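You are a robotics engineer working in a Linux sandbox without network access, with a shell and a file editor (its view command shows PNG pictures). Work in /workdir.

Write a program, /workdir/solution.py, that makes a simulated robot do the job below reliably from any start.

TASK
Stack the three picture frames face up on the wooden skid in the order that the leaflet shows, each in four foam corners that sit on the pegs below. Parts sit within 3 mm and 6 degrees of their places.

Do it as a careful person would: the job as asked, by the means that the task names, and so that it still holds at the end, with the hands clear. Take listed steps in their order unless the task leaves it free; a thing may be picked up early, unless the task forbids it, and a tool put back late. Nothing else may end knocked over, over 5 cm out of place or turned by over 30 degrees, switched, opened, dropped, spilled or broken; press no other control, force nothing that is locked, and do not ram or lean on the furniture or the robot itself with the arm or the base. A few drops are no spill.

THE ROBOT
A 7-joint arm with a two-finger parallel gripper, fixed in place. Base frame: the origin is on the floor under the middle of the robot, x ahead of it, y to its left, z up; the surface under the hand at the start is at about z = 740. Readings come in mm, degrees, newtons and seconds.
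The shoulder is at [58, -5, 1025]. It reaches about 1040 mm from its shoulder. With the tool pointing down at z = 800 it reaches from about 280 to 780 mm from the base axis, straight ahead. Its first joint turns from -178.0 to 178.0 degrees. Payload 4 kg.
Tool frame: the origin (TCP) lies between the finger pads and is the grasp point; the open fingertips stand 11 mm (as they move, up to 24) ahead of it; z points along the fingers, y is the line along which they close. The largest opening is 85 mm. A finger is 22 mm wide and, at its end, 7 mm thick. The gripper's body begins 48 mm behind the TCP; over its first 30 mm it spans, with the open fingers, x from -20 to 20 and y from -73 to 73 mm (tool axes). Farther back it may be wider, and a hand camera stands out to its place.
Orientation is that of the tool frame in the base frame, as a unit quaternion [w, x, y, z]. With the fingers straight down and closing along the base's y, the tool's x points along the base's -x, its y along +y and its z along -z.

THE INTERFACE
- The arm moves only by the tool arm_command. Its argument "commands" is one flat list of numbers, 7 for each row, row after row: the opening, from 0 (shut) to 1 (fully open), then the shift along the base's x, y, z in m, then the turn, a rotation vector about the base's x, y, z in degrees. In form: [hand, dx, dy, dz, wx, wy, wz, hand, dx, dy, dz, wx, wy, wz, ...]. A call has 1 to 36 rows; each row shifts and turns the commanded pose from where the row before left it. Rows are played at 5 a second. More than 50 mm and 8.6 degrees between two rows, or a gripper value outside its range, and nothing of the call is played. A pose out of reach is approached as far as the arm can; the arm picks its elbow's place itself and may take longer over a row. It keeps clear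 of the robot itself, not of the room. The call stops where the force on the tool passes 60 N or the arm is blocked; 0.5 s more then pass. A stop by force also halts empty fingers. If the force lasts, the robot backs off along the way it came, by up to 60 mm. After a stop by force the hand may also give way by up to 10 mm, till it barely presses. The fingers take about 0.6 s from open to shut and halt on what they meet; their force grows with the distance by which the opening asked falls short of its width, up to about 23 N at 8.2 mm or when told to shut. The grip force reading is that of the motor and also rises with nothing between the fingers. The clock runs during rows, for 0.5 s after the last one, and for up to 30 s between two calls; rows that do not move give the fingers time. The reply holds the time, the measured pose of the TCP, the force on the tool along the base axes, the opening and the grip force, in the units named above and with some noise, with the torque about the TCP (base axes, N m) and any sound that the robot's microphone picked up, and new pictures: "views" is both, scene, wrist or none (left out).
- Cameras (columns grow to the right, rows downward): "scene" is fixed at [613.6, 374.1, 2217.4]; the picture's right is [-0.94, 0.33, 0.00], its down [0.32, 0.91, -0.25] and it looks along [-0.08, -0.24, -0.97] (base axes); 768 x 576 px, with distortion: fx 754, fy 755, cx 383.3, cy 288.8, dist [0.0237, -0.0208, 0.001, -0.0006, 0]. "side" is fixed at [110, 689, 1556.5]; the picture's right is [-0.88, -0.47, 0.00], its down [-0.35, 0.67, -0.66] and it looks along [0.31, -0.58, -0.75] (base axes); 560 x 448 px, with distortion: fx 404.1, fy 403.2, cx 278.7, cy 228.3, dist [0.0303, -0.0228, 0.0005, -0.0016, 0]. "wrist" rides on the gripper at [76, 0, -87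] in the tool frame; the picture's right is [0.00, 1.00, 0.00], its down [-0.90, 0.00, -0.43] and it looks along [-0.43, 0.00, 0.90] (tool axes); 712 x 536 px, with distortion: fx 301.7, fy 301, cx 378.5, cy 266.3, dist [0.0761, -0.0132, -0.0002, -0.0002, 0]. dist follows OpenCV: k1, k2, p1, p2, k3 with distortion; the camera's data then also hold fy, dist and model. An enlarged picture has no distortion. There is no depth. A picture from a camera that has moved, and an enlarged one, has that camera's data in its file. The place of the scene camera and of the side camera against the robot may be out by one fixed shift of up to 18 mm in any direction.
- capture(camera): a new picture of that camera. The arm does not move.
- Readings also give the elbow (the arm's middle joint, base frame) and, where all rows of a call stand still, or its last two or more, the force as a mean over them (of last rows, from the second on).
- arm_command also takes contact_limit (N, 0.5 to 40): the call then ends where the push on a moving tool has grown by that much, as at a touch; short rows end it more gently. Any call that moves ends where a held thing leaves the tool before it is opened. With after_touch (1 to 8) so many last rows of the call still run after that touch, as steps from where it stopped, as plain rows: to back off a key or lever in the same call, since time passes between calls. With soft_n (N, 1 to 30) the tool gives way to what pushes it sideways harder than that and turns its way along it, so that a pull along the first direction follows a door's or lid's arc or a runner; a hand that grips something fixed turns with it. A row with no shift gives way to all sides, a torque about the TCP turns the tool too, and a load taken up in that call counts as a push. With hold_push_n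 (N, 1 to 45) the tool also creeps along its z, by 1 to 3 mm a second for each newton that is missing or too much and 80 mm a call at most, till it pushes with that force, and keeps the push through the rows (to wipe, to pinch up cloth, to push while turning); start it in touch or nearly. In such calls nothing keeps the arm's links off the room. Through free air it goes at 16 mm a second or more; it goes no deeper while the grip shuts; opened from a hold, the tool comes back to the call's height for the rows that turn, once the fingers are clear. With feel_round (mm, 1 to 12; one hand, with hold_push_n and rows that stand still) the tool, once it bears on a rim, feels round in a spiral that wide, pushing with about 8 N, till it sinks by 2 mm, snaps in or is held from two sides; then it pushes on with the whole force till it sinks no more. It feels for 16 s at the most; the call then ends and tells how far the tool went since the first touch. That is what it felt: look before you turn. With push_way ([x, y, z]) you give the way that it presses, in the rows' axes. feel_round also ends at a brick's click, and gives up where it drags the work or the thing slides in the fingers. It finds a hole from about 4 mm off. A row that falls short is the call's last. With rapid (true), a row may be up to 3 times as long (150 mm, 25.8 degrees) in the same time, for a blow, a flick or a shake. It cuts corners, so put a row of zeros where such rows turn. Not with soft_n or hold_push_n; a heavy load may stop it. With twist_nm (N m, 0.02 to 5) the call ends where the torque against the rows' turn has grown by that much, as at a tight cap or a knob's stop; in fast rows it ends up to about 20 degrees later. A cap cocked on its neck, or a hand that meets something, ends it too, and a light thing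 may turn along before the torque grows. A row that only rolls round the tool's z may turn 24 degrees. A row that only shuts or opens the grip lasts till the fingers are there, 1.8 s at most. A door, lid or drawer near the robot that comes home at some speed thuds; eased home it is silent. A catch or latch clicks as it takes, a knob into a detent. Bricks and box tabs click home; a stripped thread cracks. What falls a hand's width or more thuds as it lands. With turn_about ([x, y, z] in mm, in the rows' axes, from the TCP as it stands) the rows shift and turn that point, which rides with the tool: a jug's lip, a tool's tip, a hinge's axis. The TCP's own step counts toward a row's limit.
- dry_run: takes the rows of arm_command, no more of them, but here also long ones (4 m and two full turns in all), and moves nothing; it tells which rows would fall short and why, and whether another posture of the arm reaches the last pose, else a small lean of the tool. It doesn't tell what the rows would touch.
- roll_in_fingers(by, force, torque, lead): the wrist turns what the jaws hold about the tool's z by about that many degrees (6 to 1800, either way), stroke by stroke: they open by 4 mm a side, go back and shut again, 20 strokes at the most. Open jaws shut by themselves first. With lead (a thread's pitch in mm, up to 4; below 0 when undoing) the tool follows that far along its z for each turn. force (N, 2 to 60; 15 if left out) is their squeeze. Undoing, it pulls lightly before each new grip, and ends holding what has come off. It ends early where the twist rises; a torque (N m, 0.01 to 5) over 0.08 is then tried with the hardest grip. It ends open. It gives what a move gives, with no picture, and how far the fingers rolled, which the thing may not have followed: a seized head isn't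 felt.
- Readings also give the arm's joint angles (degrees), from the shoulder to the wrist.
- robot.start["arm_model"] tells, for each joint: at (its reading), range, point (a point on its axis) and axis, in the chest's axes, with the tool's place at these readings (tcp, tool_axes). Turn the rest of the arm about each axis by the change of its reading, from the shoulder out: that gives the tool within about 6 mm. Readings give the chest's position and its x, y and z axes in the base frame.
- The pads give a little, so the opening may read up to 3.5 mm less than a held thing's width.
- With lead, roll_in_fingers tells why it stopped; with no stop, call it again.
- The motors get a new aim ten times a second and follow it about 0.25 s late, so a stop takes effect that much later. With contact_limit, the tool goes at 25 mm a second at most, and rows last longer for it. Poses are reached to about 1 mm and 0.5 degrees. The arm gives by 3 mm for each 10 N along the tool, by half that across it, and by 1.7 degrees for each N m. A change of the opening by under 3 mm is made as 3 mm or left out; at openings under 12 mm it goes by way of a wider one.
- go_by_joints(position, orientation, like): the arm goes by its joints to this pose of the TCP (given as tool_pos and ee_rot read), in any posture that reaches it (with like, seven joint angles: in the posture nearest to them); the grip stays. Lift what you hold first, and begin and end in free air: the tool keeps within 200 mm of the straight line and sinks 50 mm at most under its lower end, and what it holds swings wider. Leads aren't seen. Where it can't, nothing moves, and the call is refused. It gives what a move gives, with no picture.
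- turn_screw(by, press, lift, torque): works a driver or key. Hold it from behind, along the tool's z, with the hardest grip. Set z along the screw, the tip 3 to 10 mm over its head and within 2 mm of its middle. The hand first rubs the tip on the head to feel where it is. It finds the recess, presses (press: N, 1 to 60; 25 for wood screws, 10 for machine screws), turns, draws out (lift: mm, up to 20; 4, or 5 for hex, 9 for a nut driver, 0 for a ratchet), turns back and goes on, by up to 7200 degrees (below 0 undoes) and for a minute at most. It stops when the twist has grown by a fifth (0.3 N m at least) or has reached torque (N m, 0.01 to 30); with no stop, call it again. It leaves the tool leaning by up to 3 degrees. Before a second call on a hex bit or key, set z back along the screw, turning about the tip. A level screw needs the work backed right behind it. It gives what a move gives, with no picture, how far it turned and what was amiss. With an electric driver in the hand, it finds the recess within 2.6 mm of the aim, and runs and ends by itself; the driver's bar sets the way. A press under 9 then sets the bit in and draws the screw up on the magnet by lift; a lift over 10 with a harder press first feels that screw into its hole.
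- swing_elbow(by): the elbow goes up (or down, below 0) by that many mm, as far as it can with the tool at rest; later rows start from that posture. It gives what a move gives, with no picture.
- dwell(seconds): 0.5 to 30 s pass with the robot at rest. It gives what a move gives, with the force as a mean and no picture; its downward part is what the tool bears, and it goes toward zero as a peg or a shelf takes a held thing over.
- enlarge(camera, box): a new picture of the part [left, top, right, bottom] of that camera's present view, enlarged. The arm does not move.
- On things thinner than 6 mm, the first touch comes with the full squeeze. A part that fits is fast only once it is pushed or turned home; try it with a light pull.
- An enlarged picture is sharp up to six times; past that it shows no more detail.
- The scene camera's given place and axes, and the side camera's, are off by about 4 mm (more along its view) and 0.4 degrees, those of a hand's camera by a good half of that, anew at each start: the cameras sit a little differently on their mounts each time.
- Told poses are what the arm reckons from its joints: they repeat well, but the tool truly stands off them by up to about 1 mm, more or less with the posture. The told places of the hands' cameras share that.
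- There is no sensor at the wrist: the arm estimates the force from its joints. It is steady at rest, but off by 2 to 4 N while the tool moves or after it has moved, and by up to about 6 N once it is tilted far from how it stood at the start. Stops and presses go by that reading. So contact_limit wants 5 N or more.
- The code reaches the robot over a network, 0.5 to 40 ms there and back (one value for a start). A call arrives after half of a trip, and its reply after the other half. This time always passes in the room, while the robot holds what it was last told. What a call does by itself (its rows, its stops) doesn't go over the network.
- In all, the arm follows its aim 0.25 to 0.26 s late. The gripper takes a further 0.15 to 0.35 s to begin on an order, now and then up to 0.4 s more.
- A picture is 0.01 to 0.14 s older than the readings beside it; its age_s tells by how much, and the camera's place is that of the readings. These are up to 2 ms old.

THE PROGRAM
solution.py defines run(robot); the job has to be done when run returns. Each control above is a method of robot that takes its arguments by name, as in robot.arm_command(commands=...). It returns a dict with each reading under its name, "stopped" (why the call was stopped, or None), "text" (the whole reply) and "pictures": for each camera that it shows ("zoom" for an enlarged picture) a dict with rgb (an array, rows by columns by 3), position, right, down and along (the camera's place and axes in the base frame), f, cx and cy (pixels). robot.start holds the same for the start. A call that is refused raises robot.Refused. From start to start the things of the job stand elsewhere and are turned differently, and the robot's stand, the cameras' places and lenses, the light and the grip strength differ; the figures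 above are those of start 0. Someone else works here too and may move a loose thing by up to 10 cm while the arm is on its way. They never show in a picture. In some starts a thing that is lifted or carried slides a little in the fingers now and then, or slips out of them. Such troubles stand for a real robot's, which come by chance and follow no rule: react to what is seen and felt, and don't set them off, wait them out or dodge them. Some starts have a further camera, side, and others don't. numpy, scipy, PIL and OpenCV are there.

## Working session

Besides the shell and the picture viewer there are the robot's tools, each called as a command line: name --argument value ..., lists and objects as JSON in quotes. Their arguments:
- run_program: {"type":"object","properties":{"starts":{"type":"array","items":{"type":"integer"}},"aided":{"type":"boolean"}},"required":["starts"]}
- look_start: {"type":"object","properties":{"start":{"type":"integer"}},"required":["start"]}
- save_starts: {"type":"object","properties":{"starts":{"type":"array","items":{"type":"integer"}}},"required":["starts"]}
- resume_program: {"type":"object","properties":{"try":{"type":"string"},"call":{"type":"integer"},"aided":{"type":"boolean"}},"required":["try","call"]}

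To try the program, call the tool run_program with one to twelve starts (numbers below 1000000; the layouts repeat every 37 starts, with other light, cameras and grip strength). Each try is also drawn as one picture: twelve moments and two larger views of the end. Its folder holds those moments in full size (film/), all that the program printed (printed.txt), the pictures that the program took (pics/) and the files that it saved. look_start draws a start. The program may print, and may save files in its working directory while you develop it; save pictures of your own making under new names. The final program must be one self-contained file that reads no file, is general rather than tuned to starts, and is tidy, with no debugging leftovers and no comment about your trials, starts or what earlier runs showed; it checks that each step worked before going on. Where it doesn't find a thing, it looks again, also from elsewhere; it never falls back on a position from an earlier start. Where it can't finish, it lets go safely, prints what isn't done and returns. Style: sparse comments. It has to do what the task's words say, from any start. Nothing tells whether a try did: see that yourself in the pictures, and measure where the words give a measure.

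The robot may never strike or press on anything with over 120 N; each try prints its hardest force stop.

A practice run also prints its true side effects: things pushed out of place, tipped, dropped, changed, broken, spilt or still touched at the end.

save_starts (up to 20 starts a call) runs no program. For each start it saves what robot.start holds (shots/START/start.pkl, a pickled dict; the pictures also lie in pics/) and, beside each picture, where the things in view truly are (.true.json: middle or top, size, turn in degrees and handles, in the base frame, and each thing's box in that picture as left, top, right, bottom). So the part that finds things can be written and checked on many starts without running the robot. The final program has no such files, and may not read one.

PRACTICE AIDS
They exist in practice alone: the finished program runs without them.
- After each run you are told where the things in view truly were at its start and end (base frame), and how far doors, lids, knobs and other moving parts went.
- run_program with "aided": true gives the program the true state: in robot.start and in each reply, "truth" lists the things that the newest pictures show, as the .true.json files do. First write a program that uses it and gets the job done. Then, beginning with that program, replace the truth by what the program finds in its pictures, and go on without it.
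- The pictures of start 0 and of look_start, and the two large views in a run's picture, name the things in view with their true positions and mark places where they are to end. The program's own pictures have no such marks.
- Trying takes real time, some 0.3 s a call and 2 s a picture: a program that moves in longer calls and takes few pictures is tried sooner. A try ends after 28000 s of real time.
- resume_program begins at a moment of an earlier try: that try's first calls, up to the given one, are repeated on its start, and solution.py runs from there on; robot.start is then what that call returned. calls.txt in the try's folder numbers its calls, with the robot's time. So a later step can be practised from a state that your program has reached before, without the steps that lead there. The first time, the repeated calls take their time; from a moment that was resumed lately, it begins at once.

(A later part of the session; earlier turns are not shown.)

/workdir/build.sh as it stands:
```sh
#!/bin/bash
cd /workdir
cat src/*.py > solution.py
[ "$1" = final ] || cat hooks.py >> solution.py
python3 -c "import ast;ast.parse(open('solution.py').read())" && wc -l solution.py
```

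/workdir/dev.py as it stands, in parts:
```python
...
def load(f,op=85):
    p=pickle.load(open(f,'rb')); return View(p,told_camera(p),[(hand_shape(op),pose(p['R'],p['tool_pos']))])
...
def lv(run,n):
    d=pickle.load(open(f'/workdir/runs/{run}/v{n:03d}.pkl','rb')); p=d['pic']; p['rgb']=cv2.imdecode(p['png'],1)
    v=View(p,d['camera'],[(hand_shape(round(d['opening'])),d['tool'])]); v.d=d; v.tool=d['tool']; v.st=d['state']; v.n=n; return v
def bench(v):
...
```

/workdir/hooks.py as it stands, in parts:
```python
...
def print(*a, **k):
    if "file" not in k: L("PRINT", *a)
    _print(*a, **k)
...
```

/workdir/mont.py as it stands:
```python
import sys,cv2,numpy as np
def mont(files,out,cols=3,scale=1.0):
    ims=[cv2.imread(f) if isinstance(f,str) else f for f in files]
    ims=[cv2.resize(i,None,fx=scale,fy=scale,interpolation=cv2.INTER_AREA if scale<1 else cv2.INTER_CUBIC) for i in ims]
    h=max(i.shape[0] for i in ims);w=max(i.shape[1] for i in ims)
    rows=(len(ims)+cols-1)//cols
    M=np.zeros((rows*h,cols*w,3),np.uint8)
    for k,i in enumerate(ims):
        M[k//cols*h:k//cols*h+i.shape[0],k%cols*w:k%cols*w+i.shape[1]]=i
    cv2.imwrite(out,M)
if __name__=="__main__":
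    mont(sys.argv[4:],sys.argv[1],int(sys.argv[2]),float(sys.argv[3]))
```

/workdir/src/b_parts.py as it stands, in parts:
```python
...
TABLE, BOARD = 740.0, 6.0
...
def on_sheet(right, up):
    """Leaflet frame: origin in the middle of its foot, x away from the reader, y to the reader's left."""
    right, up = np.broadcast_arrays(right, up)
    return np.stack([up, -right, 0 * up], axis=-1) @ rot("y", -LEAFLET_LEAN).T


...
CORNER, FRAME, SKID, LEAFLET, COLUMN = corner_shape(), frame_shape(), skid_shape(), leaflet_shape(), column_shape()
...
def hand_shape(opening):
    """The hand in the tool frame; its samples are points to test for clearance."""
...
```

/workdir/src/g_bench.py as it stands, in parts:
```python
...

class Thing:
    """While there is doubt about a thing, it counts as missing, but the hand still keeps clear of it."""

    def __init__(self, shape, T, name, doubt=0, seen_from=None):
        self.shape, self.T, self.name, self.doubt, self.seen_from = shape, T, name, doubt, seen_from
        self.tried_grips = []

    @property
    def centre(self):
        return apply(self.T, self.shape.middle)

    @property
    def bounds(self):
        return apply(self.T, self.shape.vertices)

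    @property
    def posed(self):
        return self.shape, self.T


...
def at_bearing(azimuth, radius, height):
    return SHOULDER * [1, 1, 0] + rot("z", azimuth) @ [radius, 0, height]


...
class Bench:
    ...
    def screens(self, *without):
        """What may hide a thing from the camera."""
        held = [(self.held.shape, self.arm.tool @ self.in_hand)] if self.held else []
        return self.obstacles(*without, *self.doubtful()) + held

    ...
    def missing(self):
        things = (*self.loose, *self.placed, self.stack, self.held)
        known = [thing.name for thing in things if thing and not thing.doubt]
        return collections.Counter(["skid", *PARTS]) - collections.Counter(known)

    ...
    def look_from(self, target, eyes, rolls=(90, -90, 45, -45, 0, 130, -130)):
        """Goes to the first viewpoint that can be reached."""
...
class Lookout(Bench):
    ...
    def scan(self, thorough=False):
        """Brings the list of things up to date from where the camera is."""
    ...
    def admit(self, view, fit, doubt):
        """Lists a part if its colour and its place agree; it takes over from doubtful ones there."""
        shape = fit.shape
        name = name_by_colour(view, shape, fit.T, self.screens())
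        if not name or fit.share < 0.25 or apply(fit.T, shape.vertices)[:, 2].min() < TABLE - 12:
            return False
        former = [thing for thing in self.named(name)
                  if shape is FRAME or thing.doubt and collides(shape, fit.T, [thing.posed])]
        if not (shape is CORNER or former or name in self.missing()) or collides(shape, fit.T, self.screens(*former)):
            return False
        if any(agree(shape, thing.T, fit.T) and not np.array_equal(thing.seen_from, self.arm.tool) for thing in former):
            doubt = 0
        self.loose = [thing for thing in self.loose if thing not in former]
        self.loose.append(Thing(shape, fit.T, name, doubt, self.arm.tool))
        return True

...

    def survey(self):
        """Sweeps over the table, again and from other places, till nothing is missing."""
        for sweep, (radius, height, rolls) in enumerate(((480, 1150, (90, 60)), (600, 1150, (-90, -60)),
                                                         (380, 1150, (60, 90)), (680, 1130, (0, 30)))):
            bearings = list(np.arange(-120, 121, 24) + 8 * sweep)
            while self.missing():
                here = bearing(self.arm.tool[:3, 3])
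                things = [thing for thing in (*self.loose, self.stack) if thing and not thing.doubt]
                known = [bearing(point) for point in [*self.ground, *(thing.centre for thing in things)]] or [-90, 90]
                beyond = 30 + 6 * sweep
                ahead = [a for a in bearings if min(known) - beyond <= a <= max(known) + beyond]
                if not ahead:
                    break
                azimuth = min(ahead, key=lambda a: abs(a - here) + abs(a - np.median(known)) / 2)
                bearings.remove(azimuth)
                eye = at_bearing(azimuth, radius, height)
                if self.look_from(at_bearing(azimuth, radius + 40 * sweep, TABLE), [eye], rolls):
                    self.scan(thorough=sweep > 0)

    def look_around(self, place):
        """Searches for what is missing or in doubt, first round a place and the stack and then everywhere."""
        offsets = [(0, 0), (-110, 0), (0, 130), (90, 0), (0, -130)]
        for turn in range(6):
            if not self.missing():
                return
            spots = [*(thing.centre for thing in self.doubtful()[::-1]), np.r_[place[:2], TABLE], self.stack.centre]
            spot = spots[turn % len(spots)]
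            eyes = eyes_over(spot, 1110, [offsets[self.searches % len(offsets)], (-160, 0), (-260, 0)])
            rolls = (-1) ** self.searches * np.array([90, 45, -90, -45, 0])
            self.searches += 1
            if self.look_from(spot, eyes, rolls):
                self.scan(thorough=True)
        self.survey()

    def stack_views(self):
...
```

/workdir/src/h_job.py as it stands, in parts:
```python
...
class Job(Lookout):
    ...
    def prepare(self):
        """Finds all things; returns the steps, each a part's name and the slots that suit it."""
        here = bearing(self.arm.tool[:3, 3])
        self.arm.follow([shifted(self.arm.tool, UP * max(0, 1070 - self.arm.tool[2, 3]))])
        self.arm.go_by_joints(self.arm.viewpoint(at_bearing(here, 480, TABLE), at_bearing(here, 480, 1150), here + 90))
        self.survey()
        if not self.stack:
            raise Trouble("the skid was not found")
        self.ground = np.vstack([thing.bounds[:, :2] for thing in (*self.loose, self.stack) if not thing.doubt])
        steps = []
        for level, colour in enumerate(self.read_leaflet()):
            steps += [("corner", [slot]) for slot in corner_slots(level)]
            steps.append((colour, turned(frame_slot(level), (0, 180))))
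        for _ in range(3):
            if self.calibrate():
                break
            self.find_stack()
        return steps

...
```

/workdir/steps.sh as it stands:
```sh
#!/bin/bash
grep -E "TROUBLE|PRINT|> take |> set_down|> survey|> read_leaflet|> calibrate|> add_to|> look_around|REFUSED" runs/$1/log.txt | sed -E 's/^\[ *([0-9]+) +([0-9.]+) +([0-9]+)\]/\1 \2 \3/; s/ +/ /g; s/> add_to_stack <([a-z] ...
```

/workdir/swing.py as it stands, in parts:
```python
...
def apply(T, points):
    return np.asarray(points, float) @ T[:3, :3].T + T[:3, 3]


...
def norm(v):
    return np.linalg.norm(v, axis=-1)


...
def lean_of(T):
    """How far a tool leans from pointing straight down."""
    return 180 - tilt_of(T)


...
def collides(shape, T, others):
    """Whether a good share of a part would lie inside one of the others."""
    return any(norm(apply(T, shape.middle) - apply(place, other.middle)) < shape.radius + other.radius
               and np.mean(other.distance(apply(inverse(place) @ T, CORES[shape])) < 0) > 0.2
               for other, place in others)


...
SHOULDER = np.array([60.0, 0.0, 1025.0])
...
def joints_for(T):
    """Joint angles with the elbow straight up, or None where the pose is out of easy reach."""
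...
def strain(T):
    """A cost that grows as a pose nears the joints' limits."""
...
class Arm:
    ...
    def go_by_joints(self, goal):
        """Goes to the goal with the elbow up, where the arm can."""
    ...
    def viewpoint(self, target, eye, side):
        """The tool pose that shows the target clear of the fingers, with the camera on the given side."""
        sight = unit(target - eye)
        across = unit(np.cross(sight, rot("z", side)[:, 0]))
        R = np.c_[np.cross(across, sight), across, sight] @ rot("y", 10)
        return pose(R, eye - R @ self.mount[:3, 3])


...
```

View /workdir/v/a.png

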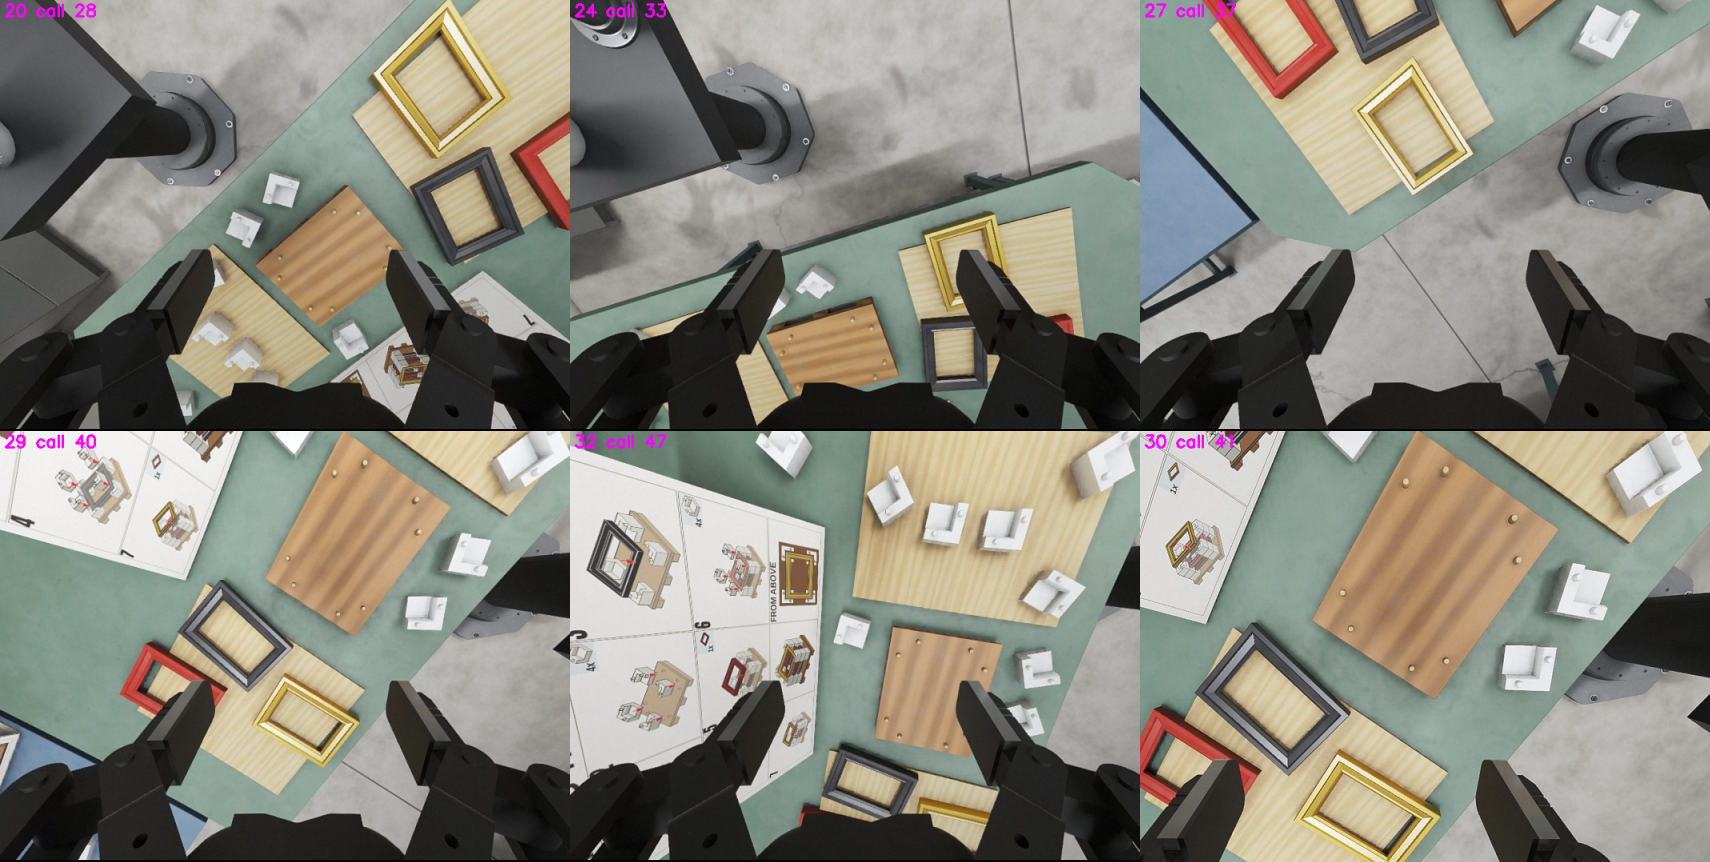

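View /workdir/runs/026_start30/pics/000_scene.png

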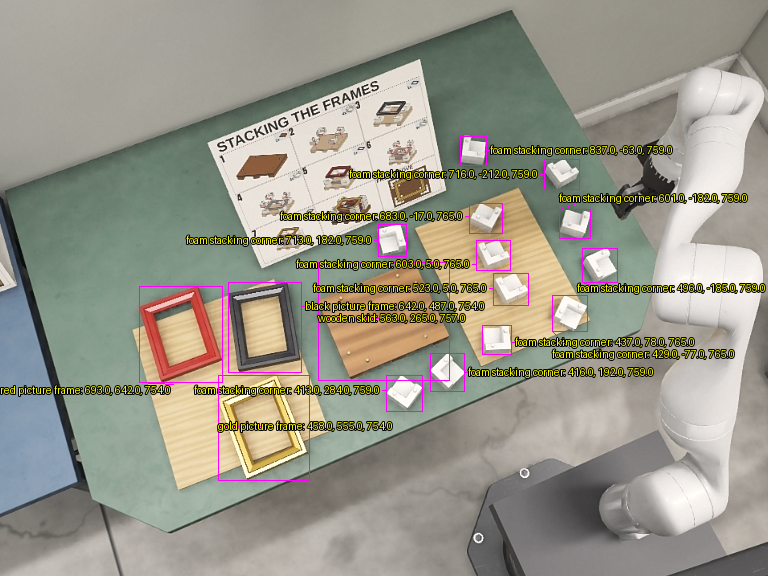

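```bash
cd /workdir && for d in runs/01[2-9]_start* runs/02[0-5]_start*; do [ -f $d/log.txt ] || continue; n=$(awk '/> read_leaflet/{exit} {print}' $d/log.txt | grep -c "> scan"); t=$(grep -m1 "> read_leaflet" $d/log.txt | cut -c1-18); s=${d##*start}; echo -n "$(basename $d)(L$((s%37))):$n:$(echo $t | awk '{print $(NF-1)}') "; done; echo; for d in runs/02[23]_start*; do echo -n "$(basename $d):$(grep -c . $d/calls.txt) "; done; echo; head -30 runs/023_start30/calls.txt | cut -c1-150; ls runs/023_start30
```

```text
012_start37(L0):6:40.8 012_start38(L1):5:31.1 012_start39(L2):6:47.7 012_start41(L4):5:43.5 012_start43(L6):9:85.3 012_start44(L7):5:27.8 013_start37(L0):6:65.7 013_start39(L2):6:58.9 013_start41(L4):5:56.4 013_start43(L6):9:154.9 014_start41(L4):6:59.1 014_start45(L8):6:46.3 014_start46(L9):6:43.0 014_start49(L12):5:38.0 015_start47(L10):6:40.4 015_start49(L12):5:35.8 015_start52(L15):5:32.7 016_start74(L0):6:55.8 016_start75(L1):14:418.9 016_start76(L2):6:58.9 016_start77(L3):13:432.0 016_start78(L4):6:56.0 016_start79(L5):6:60.1 016_start80(L6):6:70.6 016_start81(L7):6:80.4 016_start82(L8):6:54.7 016_start83(L9):6:56.7 016_start84(L10):6:70.5 016_start85(L11):7:57.8 020_start112(L1):6:61.4 020_start120(L9):6:54.2 020_start86(L12):3:25.2 020_start87(L13):11:118.2 020_start88(L14):6:59.3 020_start89(L15):5:41.4 020_start90(L16):6:57.6 020_start91(L17):6:58.7 020_start92(L18):5:41.3 020_start93(L19):4:43.4 021_start113(L2):6:51.0 021_start115(L4):6:45.5 021_start118(L7):6:42.1 021_start123(L12):3:21.2 025_start105(L31):10:227.4 025_start30(L30):23:450.1 025_start31(L31):10:188.0 025_start33(L33):6:67.6 025_start36(L36):5:43.9 025_start68(L31):10:182.5 
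022_start20:397 022_start21:364 022_start22:435 022_start23:418 022_start24:376 022_start25:379 022_start26:410 022_start27:363 022_start28:501 023_start29:428 023_start30:494 023_start31:396 023_start32:433 023_start33:518 023_start34:382 023_start35:440 023_start36:543 
1 1.2 s arm_command
2 14.2 s go_by_joints
3 15.1 s arm_command
4 15.1 s capture
5 17.3 s enlarge
6 17.8 s enlarge
7 18.3 s enlarge
8 18.7 s enlarge
9 21.3 s arm_command
10 21.3 s capture
11 27.5 s arm_command
12 27.5 s capture
13 30.0 s enlarge
14 30.7 s enlarge
15 31.3 s enlarge
16 32.0 s enlarge
17 32.5 s enlarge
18 33.0 s enlarge
19 33.5 s enlarge
20 36.0 s arm_command
21 36.0 s capture
22 37.0 s enlarge
23 38.7 s enlarge
24 39.3 s enlarge
25 39.8 s enlarge
26 42.5 s arm_command
27 44.4 s go_by_joints
28 44.4 s capture
29 46.1 s enlarge
30 46.8 s enlarge
calls.txt
film
film.png
pics
printed.txt
solution.py
```

```bash
cd /workdir && cat > t39.py <<'EOF'
from dev import *
v=lv('025_start30',20); b=bench(v)
for radius,height,ahead,roll in [(680,1130,120,0),(680,1150,120,0),(660,1150,120,0),(660,1150,100,0),(650,1150,120,0),(680,1140,120,0),(680,1130,120,30)]:
    eye=at_bearing(0,radius,height); tool=b.arm.viewpoint(at_bearing(0,radius+ahead,TABLE),eye,roll)
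    P=apply(tool,hand_shape(85).points); j=joints_for(tool)
    print(radius,height,ahead,roll,tool[:3,3],'lean',round(lean_of(tool)),'low',P[:,2].min().round(1),'r',norm((P[P[:,2].argmin()]-SHOULDER)[:2]).round(),j if j is None else j.round(),round(strain(tool),2))
import re
for d in sorted(glob.glob('runs/02[05]_start*')+glob.glob('runs/016_start*')):
    fs=sorted(glob.glob(d+'/v*.pkl'))
    if not fs: continue
    st=pickle.load(open(fs[-1],'rb'))['state']; T=st['leaflet']
    if T is None: continue
    top=apply(T,on_sheet(np.linspace(-212,212,21),303))
    print(d[5:],'foot',norm((T[:3,3]-SHOULDER)[:2]).round(),'top r',norm((top-SHOULDER)[:,:2]).min().round(),'z',top[:,2].max().round(),end=' | ')
EOF
python3 t39.py
```

```text
680 1130 120 0 [ 712.46   -1.03 1019.13] lean 27 low 1004.7 r 649.0 [-0. 30.  0. 77. -0. 45.  0.] 0.0
680 1150 120 0 [ 710.94   -1.03 1039.52] lean 26 low 1025.1 r 647.0 [-0. 30.  0. 74. -0. 50.  0.] 0.0
660 1150 120 0 [ 690.94   -1.03 1039.52] lean 26 low 1025.1 r 627.0 [-0. 27.  0. 78. -0. 48.  0.] 0.0
660 1150 100 0 [ 685.94   -1.03 1040.95] lean 24 low 1026.8 r 622.0 [-0. 28.  0. 76. -0. 53.  0.] 0.0
650 1150 120 0 [ 680.94   -1.03 1039.52] lean 26 low 1025.1 r 617.0 [-0. 26.  0. 81. -0. 48.  0.] 0.0
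680 1140 120 0 [ 711.68   -1.03 1029.32] lean 27 low 1014.9 r 648.0 [-0. 30.  0. 76. -0. 48.  0.] 0.0
680 1130 120 30 [ 721.08  -31.35 1021.78] lean 26 low 1000.1 r 633.0 [ -6.  33.   0.  72. -10.  51.  43.] 0.0
016_start74 foot 634.0 top r 786.0 z 1004.0 | 016_start75 foot 750.0 top r 897.0 z 1004.0 | 016_start76 foot 605.0 top r 756.0 z 1004.0 | 016_start77 foot 703.0 top r 855.0 z 1003.0 | 016_start78 foot 677.0 top r 827.0 z 1004.0 | 016_start79 foot 695.0 top r 831.0 z 1005.0 | 016_start80 foot 694.0 top r 845.0 z 1006.0 | 016_start81 foot 759.0 top r 867.0 z 1004.0 | 016_start82 foot 731.0 top r 882.0 z 1005.0 | 016_start83 foot 688.0 top r 841.0 z 1004.0 | 016_start84 foot 719.0 top r 840.0 z 1004.0 | 016_start85 foot 620.0 top r 760.0 z 1005.0 | 020_start112 foot 751.0 top r 898.0 z 1004.0 | 020_start120 foot 689.0 top r 841.0 z 1004.0 | 020_start86 foot 687.0 top r 837.0 z 1004.0 | 020_start87 foot 756.0 top r 906.0 z 1004.0 | 020_start88 foot 602.0 top r 754.0 z 1003.0 | 020_start89 foot 738.0 top r 878.0 z 1005.0 | 020_start90 foot 611.0 top r 760.0 z 1005.0 | 020_start91 foot 676.0 top r 816.0 z 1004.0 | 020_start92 foot 780.0 top r 929.0 z 1004.0 | 020_start93 foot 644.0 top r 774.0 z 1004.0 | 025_start105 foot 810.0 top r 961.0 z 1003.0 | 025_start30 foot 750.0 top r 869.0 z 1004.0 | 025_start31 foot 813.0 top r 963.0 z 1003.0 | 025_start33 foot 679.0 top r 830.0 z 1003.0 | 025_start36 foot 678.0 top r 825.0 z 1004.0 | 025_start68 foot 815.0 top r 964.0 z 1006.0 | 
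```

```bash
cd /workdir && python3 - <<'EOF'
p='src/g_bench.py'; s=open(p).read()
def rep(a,b):
    global s
    assert s.count(a)==1,a
    s=s.replace(a,b)
rep('''    def survey(self):
        """Sweeps over the table, again and from other places, till nothing is missing."""
        for sweep, (radius, height, rolls) in enumerate(((480, 1150, (90, 60)), (600, 1150, (-90, -60)),
                                                         (380, 1150, (60, 90)), (680, 1130, (0, 30)))):
''','''    def survey(self, thorough=False):
        """Sweeps over the table, again and from other places, till nothing is missing."""
        for sweep, (radius, outward, rolls) in enumerate(SWEEPS):
''')
rep('''                eye = at_bearing(azimuth, radius, height)
                if self.look_from(at_bearing(azimuth, radius + 40 * sweep, TABLE), [eye], rolls):
                    self.scan(thorough=sweep > 0)
''','''                eye = at_bearing(azimuth, radius, SWEEP_HEIGHT)
                if self.look_from(at_bearing(azimuth, radius + outward, TABLE), [eye], rolls):
                    self.scan(thorough and sweep > 0)
''')
rep('''                self.scan(thorough=True)
        self.survey()
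''','''                self.scan(thorough=True)
        self.survey(thorough=True)
''')
rep('''class Thing:
''','''# The camera's radius, how much farther out it aims, and the sides of the hand on which it may be.
SWEEPS = [(480, 0, (90, 60)), (680, 120, (0, 30)), (600, 40, (-90, -60)), (380, 80, (60, 90))]
SWEEP_HEIGHT = 1150.0


class Thing:
''')
rep('''                  if shape is FRAME or thing.doubt and collides(shape, fit.T, [thing.posed])]
''','''                  if ((thing.doubt or not doubt) if shape is FRAME
                      else thing.doubt and collides(shape, fit.T, [thing.posed]))]
''')
open(p,'w').write(s)
p='src/h_job.py'; s=open(p).read()
rep('''        self.arm.go_by_joints(self.arm.viewpoint(at_bearing(here, 480, TABLE), at_bearing(here, 480, 1150), here + 90))
''','''        eye = at_bearing(here, 480, SWEEP_HEIGHT)
        self.arm.go_by_joints(self.arm.viewpoint(at_bearing(here, 480, TABLE), eye, here + 90))
''')
open(p,'w').write(s)
EOF
grep -n "def admit" -A18 src/g_bench.py
```

```text
224:    def admit(self, view, fit, doubt):
225-        """Lists a part if its colour and its place agree; it takes over from doubtful ones there."""
226-        shape = fit.shape
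227-        name = name_by_colour(view, shape, fit.T, self.screens())
228-        if not name or fit.share < 0.25 or apply(fit.T, shape.vertices)[:, 2].min() < TABLE - 12:
229-            return False
230-        former = [thing for thing in self.named(name)
231-                  if ((thing.doubt or not doubt) if shape is FRAME
232-                      else thing.doubt and collides(shape, fit.T, [thing.posed]))]
233-        if not (shape is CORNER or former or name in self.missing()) or collides(shape, fit.T, self.screens(*former)):
234-            return False
235-        if any(agree(shape, thing.T, fit.T) and not np.array_equal(thing.seen_from, self.arm.tool) for thing in former):
236-            doubt = 0
237-        self.loose = [thing for thing in self.loose if thing not in former]
238-        self.loose.append(Thing(shape, fit.T, name, doubt, self.arm.tool))
239-        return True
240-
241-    def wide_search(self, view, shape, height, span, least):
242-        guesses = turned(pose(p=[*view.eye[:2], height]), range(0, 180, 3))
```

```bash
cd /workdir && python3 - <<'EOF'
p='src/g_bench.py'; s=open(p).read()
def rep(a,b):
    global s
    assert s.count(a)==1,a
    s=s.replace(a,b)
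rep('''                  if ((thing.doubt or not doubt) if shape is FRAME
                      else thing.doubt and collides(shape, fit.T, [thing.posed]))]
        if not (shape is CORNER or former or name in self.missing()) or collides(shape, fit.T, self.screens(*former)):
''','''                  if shape is FRAME or thing.doubt and collides(shape, fit.T, [thing.posed])]
        is_wanted = shape is CORNER or name in self.missing() or former and not doubt
        if not is_wanted or collides(shape, fit.T, self.screens(*former)):
''')
open(p,'w').write(s)
EOF
python3 unused.py; ./build.sh
```

```text
unused def run
longest 120
1900 solution.py
```

run_program --starts '[141,142,124,149]'

```text
start 141: the program ran to its end; ended at 667 s after 414 calls; force stops 0; side effects: none; picture: runs/027_start141/film.png
truly, at the start (base frame, mm): wooden skid middle [563.0, 265.0, 757.0], turned -90.0 degrees; foam stacking corner middle [496.0, -185.0, 759.0], turned -178.0 degrees; foam stacking corner middle [437.0, 78.0, 765.0], turned -21.0 degrees; foam stacking corner middle [716.0, -212.0, 759.0], turned -82.0 degrees; foam stacking corner middle [429.0, -77.0, 765.0], turned 129.0 degrees; black picture frame middle [642.0, 487.0, 754.0], turned 168.0 degrees; foam stacking corner middle [413.0, 284.0, 759.0], turned -59.0 degrees; foam stacking corner middle [523.0, 5.0, 765.0], turned -88.0 degrees; foam stacking corner middle [603.0, 5.0, 765.0], turned -91.0 degrees; foam stacking corner middle [713.0, 182.0, 759.0], turned 81.0 degrees; red picture frame middle [693.0, 642.0, 754.0], turned 178.0 degrees; foam stacking corner middle [601.0, -182.0, 759.0], turned -42.0 degrees; foam stacking corner middle [416.0, 192.0, 759.0],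 turned -158.0 degrees; foam stacking corner middle [837.0, -63.0, 759.0], turned -121.0 degrees; foam stacking corner middle [683.0, -17.0, 765.0], turned -52.0 degrees; gold picture frame middle [458.0, 555.0, 754.0], turned -179.0 degrees
truly, at the end (base frame, mm): wooden skid middle [563.0, 265.0, 757.0], turned -90.0 degrees; foam stacking corner middle [510.0, 339.0, 848.0], turned -90.0 degrees; foam stacking corner middle [511.0, 193.0, 786.0], turned 0.0 degrees; foam stacking corner middle [510.0, 193.0, 848.0], turned 0.0 degrees; foam stacking corner middle [511.0, 193.0, 817.0], turned 0.0 degrees; black picture frame middle [562.0, 265.0, 789.0], turned -90.0 degrees; foam stacking corner middle [614.0, 193.0, 786.0], turned 90.0 degrees; foam stacking corner middle [614.0, 192.0, 817.0], turned 90.0 degrees; foam stacking corner middle [614.0, 337.0, 817.0], turned -180.0 degrees; foam stacking corner middle [511.0, 338.0, 786.0], turned -90.0 degrees; red picture frame middle [562.0, 265.0, 820.0], turned -90.0 degrees; foam stacking corner middle [615.0, 338.0, 848.0], turned -180.0 degrees; foam stacking corner middle [614.0, 337.0, 786.0], turned -180.0 degrees; foam stacking corner middle [614.0, 193.0, 848.0], turned 90.0 degrees; foam stacking corner middle [511.0, 338.0, 817.0], turned -90.0 degrees; gold picture frame middle [562.0, 266.0, 851.0], turned -90.0 degrees
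Done: the three frames are stacked.
calls 414 clock 666.7 cpu 106 real 951

start 142: the program ran to its end; ended at 792 s after 469 calls; force stops 0; side effects: none; picture: runs/027_start142/film.png
truly, at the start (base frame, mm): wooden skid middle [454.0, 396.0, 757.0], turned -44.0 degrees; foam stacking corner middle [455.0, 177.0, 765.0], turned 135.0 degrees; foam stacking corner middle [541.0, 113.0, 765.0], turned -8.0 degrees; foam stacking corner middle [535.0, 515.0, 759.0], turned -160.0 degrees; foam stacking corner middle [777.0, 315.0, 764.0], turned 115.0 degrees; black picture frame middle [216.0, 469.0, 754.0], turned -130.0 degrees; foam stacking corner middle [287.0, 368.0, 759.0], turned 173.0 degrees; foam stacking corner middle [612.0, 191.0, 765.0], turned -43.0 degrees; foam stacking corner middle [668.0, 247.0, 765.0], turned -46.0 degrees; foam stacking corner middle [721.0, 59.0, 759.0], turned -53.0 degrees; red picture frame middle [318.0, 745.0, 754.0], turned -130.0 degrees; foam stacking corner middle [534.0, 252.0, 765.0], turned -144.0 degrees; foam stacking corner middle [668.0, 134.0, 765.0], turned 45.0 degrees; foam stacking corner middle [810.0, 131.0, 759.0], turned -85.0 degrees; foam stacking corner middle [966.0, 301.0, 759.0], turned 149.0 degrees; gold picture frame middle [106.0, 655.0, 754.0], turned 56.0 degrees
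truly, at the end (base frame, mm): wooden skid middle [454.0, 397.0, 757.0], turned -44.0 degrees; foam stacking corner middle [470.0, 309.0, 786.0], turned 46.0 degrees; foam stacking corner middle [366.0, 410.0, 817.0], turned -44.0 degrees; foam stacking corner middle [542.0, 384.0, 786.0], turned 136.0 degrees; foam stacking corner middle [470.0, 309.0, 817.0], turned 46.0 degrees; black picture frame middle [455.0, 397.0, 789.0], turned -44.0 degrees; foam stacking corner middle [366.0, 410.0, 786.0], turned -44.0 degrees; foam stacking corner middle [543.0, 384.0, 817.0], turned 136.0 degrees; foam stacking corner middle [439.0, 485.0, 817.0], turned -134.0 degrees; foam stacking corner middle [438.0, 486.0, 848.0], turned -134.0 degrees; red picture frame middle [454.0, 397.0, 820.0], turned -44.0 degrees; foam stacking corner middle [439.0, 485.0, 786.0], turned -134.0 degrees; foam stacking corner middle [542.0, 384.0, 848.0], turned 136.0 degrees; foam stacking corner middle [366.0, 410.0, 848.0], turned -44.0 degrees; foam stacking corner middle [470.0, 309.0, 848.0], turned 47.0 degrees; gold picture frame middle [454.0, 397.0, 851.0], turned 136.0 degrees
Setback: the grip on the corner failed.
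Setback: the grip on the corner failed.
Setback: the grip on the corner failed.
Done: the three frames are stacked.
calls 469 clock 789.0 cpu 128 real 1056

start 124: the program ran to its end; ended at 674 s after 400 calls; force stops 0; side effects: none; picture: runs/027_start124/film.png
truly, at the start (base frame, mm): wooden skid middle [384.0, 417.0, 757.0], turned -46.0 degrees; foam stacking corner middle [665.0, 47.0, 759.0], turned -30.0 degrees; foam stacking corner middle [226.0, 376.0, 759.0], turned -65.0 degrees; foam stacking corner middle [324.0, 225.0, 759.0], turned 78.0 degrees; foam stacking corner middle [571.0, 383.0, 765.0], turned 64.0 degrees; black picture frame middle [164.0, 490.0, 754.0], turned 44.0 degrees; foam stacking corner middle [506.0, 272.0, 765.0], turned -24.0 degrees; foam stacking corner middle [543.0, 197.0, 765.0], turned -43.0 degrees; foam stacking corner middle [622.0, 219.0, 765.0], turned -26.0 degrees; foam stacking corner middle [832.0, 394.0, 759.0], turned -34.0 degrees; red picture frame middle [230.0, 761.0, 754.0], turned -51.0 degrees; foam stacking corner middle [292.0, 300.0, 759.0], turned 140.0 degrees; foam stacking corner middle [600.0, 140.0, 765.0], turned 45.0 degrees; foam stacking corner middle [777.0, 108.0, 759.0], turned -164.0 degrees; foam stacking corner middle [541.0, 35.0, 765.0], turned -24.0 degrees; gold picture frame middle [58.0, 601.0, 754.0], turned 44.0 degrees
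truly, at the end (base frame, mm): wooden skid middle [385.0, 417.0, 757.0], turned -46.0 degrees; foam stacking corner middle [297.0, 434.0, 848.0], turned -46.0 degrees; foam stacking corner middle [372.0, 505.0, 786.0], turned -136.0 degrees; foam stacking corner middle [472.0, 402.0, 817.0], turned 134.0 degrees; foam stacking corner middle [397.0, 329.0, 786.0], turned 44.0 degrees; black picture frame middle [384.0, 418.0, 789.0], turned 134.0 degrees; foam stacking corner middle [297.0, 433.0, 786.0], turned -46.0 degrees; foam stacking corner middle [372.0, 506.0, 817.0], turned -136.0 degrees; foam stacking corner middle [297.0, 434.0, 817.0], turned -46.0 degrees; foam stacking corner middle [372.0, 505.0, 848.0], turned -136.0 degrees; red picture frame middle [384.0, 418.0, 820.0], turned -46.0 degrees; foam stacking corner middle [472.0, 402.0, 786.0], turned 134.0 degrees; foam stacking corner middle [397.0, 329.0, 817.0], turned 44.0 degrees; foam stacking corner middle [397.0, 328.0, 848.0], turned 45.0 degrees; foam stacking corner middle [472.0, 402.0, 848.0], turned 134.0 degrees; gold picture frame middle [385.0, 417.0, 851.0], turned 134.0 degrees
Done: the three frames are stacked.
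calls 400 clock 671.5 cpu 114 real 976

start 149: the program ran to its end; ended at 757 s after 432 calls; force stops 0; side effects: none; picture: runs/027_start149/film.png
truly, at the start (base frame, mm): wooden skid middle [421.0, 366.0, 757.0], turned -47.0 degrees; foam stacking corner middle [740.0, 98.0, 759.0], turned -141.0 degrees; foam stacking corner middle [569.0, 76.0, 765.0], turned 60.0 degrees; foam stacking corner middle [650.0, 26.0, 762.0], turned -57.0 degrees; foam stacking corner middle [680.0, 153.0, 765.0], turned 139.0 degrees; black picture frame middle [198.0, 457.0, 754.0], turned 42.0 degrees; foam stacking corner middle [268.0, 306.0, 759.0], turned 119.0 degrees; foam stacking corner middle [578.0, 161.0, 765.0], turned -43.0 degrees; foam stacking corner middle [635.0, 218.0, 765.0], turned -46.0 degrees; foam stacking corner middle [647.0, 334.0, 765.0], turned 26.0 degrees; red picture frame middle [275.0, 630.0, 754.0], turned -48.0 degrees; foam stacking corner middle [459.0, 84.0, 763.0], turned 109.0 degrees; foam stacking corner middle [342.0, 240.0, 759.0], turned -78.0 degrees; foam stacking corner middle [507.0, 515.0, 759.0], turned -142.0 degrees; foam stacking corner middle [799.0, 184.0, 763.0], turned -95.0 degrees; gold picture frame middle [78.0, 579.0, 754.0], turned 32.0 degrees
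truly, at the end (base frame, mm): wooden skid middle [421.0, 366.0, 757.0], turned -47.0 degrees; foam stacking corner middle [334.0, 384.0, 848.0], turned -46.0 degrees; foam stacking corner middle [433.0, 279.0, 817.0], turned 44.0 degrees; foam stacking corner middle [410.0, 455.0, 848.0], turned -137.0 degrees; foam stacking corner middle [510.0, 350.0, 848.0], turned 134.0 degrees; black picture frame middle [422.0, 367.0, 789.0], turned 134.0 degrees; foam stacking corner middle [410.0, 455.0, 786.0], turned -137.0 degrees; foam stacking corner middle [510.0, 350.0, 817.0], turned 133.0 degrees; foam stacking corner middle [410.0, 455.0, 817.0], turned -137.0 degrees; foam stacking corner middle [433.0, 279.0, 786.0], turned 44.0 degrees; red picture frame middle [422.0, 367.0, 820.0], turned -47.0 degrees; foam stacking corner middle [334.0, 383.0, 817.0], turned -46.0 degrees; foam stacking corner middle [509.0, 350.0, 786.0], turned 133.0 degrees; foam stacking corner middle [334.0, 383.0, 786.0], turned -47.0 degrees; foam stacking corner middle [433.0, 279.0, 848.0], turned 44.0 degrees; gold picture frame middle [422.0, 366.0, 851.0], turned 133.0 degrees
Setback: the black frame slipped out of the fingers.
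Setback: the black frame slipped out of the fingers.
Setback: no black frame can be taken.
Setback: the grip on the corner failed.
Done: the three frames are stacked.
calls 432 clock 754.4 cpu 148 real 1057
```

```bash
cd /workdir && ./steps.sh 027_start142 | tail -32; echo; ./steps.sh 027_start149 | head -40; grep -m1 "> read_leaflet" runs/027_start141/log.txt runs/027_start124/log.txt
```

```text
231 371.6 75 take corner [774.7 311.8 747.7] t10.8 at[ 0. -9.6 27.3] w48.0 o64.0 T164.8
236 383.0 75 > set_down
246 398.7 79 take corner [579.6 223.2 747.1] t0.3 at[ 0. -14. 28.3] w48.0 o64.0 T179.7
264 426.4 80 ADD corner
268 436.0 82 take red [317.3 744.5 747.2] t0.3 at[ -2.2 -49. 27. ] w22.0 o42.0 T169.9
287 471.2 83 ADD red
292 479.5 86 take corner [668.8 134.1 747.6] t0.2 at[-14. 0. 28.3] w48.0 o64.0 T179.8
311 507.0 86 ADD corner
314 511.0 89 take corner [721. 58.8 740.6] t0.1 at[-14. 0. 28.3] w48.0 o64.0 T179.9
333 540.5 89 ADD corner
336 546.8 91 take corner [810.2 129.9 741.8] t0.2 at[ 0. -15.8 28.1] w48.0 o64.0 T170.1
353 573.7 91 ADD corner
357 582.6 93 take corner [965. 299.5 740.8] t0.5 at[ 0. 1.9 24.6] w48.0 o85.0 T129.7
363 595.5 93 ! TROUBLE in take the grip on the corner failed
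363 595.5 93 PRINT Setback: the grip on the corner failed.
364 596.6 93 > look_around [944.6 286. 825.1]
374 620.4 102 take corner [966.4 299.8 739.7] t0.1 at[-5.6 0. 23.9] w48.0 o85.0 T125.1
380 633.5 102 ! TROUBLE in take the grip on the corner failed
380 633.5 102 PRINT Setback: the grip on the corner failed.
381 635.3 102 > look_around [947.8 300. 819.6]
392 661.1 112 take corner [967.8 299.4 737.8] t0.7 at[ 0. -5.6 23.9] w48.0 o85.0 T125.1
398 673.4 112 ! TROUBLE in take the grip on the corner failed
398 673.4 112 PRINT Setback: the grip on the corner failed.
399 674.5 112 > look_around [952.3 288.9 819.3]
409 690.5 116 take corner [923.2 292.6 737.6] t1.4 at[-22.4 0. 23.9] w48.0 o64.0 T124.9
414 701.3 116 > set_down
423 716.2 120 take corner [579. 146.4 745.1] t0.9 at[-14. 0. 28.3] w48.0 o64.0 T179.1
443 744.4 121 ADD corner
447 753.3 124 take gold [105.6 654.1 746.7] t0.1 at[ 0. 49. 27.2] w22.0 o42.0 T179.9
465 785.5 125 ADD gold
469 789.0 128 PRINT Done: the three frames are stacked.
469 789.0 128 PRINT calls 469 clock 789.0 cpu 128 real 1056

2 3.0 1 > survey
29 41.4 26 > read_leaflet
32 49.1 27 > calibrate
43 66.9 30 take corner [341.7 240.2 741.8] t0.4 at[-14. 0. 28.3] w48.0 o64.0 T179.6
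60 96.8 31 ADD corner
63 102.1 34 take corner [267.9 307.4 741.3] t0.2 at[ 0. -14. 28.3] w48.0 o64.0 T179.8
81 130.0 35 ADD corner
84 137.1 38 take corner [506.5 515.3 741.7] t0.5 at[ 0. -14. 28.3] w48.0 o64.0 T179.5
103 165.0 39 ADD corner
106 169.6 42 take corner [647. 336. 747.3] t0.2 at[-14. 0. 28.3] w48.0 o64.0 T179.8
123 195.0 43 ADD corner
127 202.2 48 take black [197.9 458.7 747. ] t0.2 at[ 0. 49. 27.2] w22.0 o42.0 T179.8
132 215.1 48 ! TROUBLE in take the black frame slipped out of the fingers
132 215.1 48 PRINT Setback: the black frame slipped out of the fingers.
134 218.3 48 > look_around [165.8 494. 834.5]
145 238.5 55 take black [193.2 462.6 747.1] t0.2 at[ 0. 49. 27.2] w22.0 o42.0 T179.8
151 253.6 55 ! TROUBLE in put the black frame slipped out of the fingers
151 253.6 55 PRINT Setback: the black frame slipped out of the fingers.
153 257.2 55 > look_around [277.7 439. 865. ]
159 270.7 59 ! TROUBLE in choose no black frame can be taken
159 270.7 59 PRINT Setback: no black frame can be taken.
160 273.2 59 > look_around [ 461.8 324.3 1004.9]
176 333.3 103 take black [289.8 442.1 776.9] t30.7 at[ 0. -49. 27.2] w22.0 o42.0 T149.3
193 361.5 103 ADD black
197 366.9 106 take corner [577.5 162.5 747. ] t0.4 at[-14. 0. 28.3] w48.0 o64.0 T179.6
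215 397.0 107 ADD corner
218 401.5 109 take corner [634.8 219.4 747.3] t0.2 at[ 0. -14. 28.3] w48.0 o64.0 T179.8
237 430.6 110 ADD corner
240 435.9 113 take corner [459.7 85.9 744.8] t7.0 at[-14. 0. 28.3] w48.0 o64.0 T173.0
261 470.1 113 ADD corner
264 474.5 116 take corner [568. 77.9 747.6] t0.2 at[-14. 0. 28.3] w48.0 o64.0 T179.8
270 487.7 116 ! TROUBLE in take the grip on the corner failed
270 487.7 116 PRINT Setback: the grip on the corner failed.
272 490.5 116 > look_around [562.3 66.4 846. ]
283 507.5 124 take corner [588.9 161.9 747.5] t0.3 at[-14. 0. 28.3] w48.0 o64.0 T179.7
301 533.7 125 ADD corner
305 541.8 128 take red [273.8 630.6 746.8] t0.0 at[ 0. 49. 27.2] w22.0 o42.0 T180.0
322 569.9 129 ADD red
326 575.9 131 take corner [679.1 154.2 747.3] t0.4 at[-14. 0. 28.3] w48.0 o64.0 T179.6
345 601.7 132 ADD corner
runs/027_start141/log.txt:[ 44   57.5    41] > read_leaflet
runs/027_start124/log.txt:[ 42   79.2    46] > read_leaflet
```

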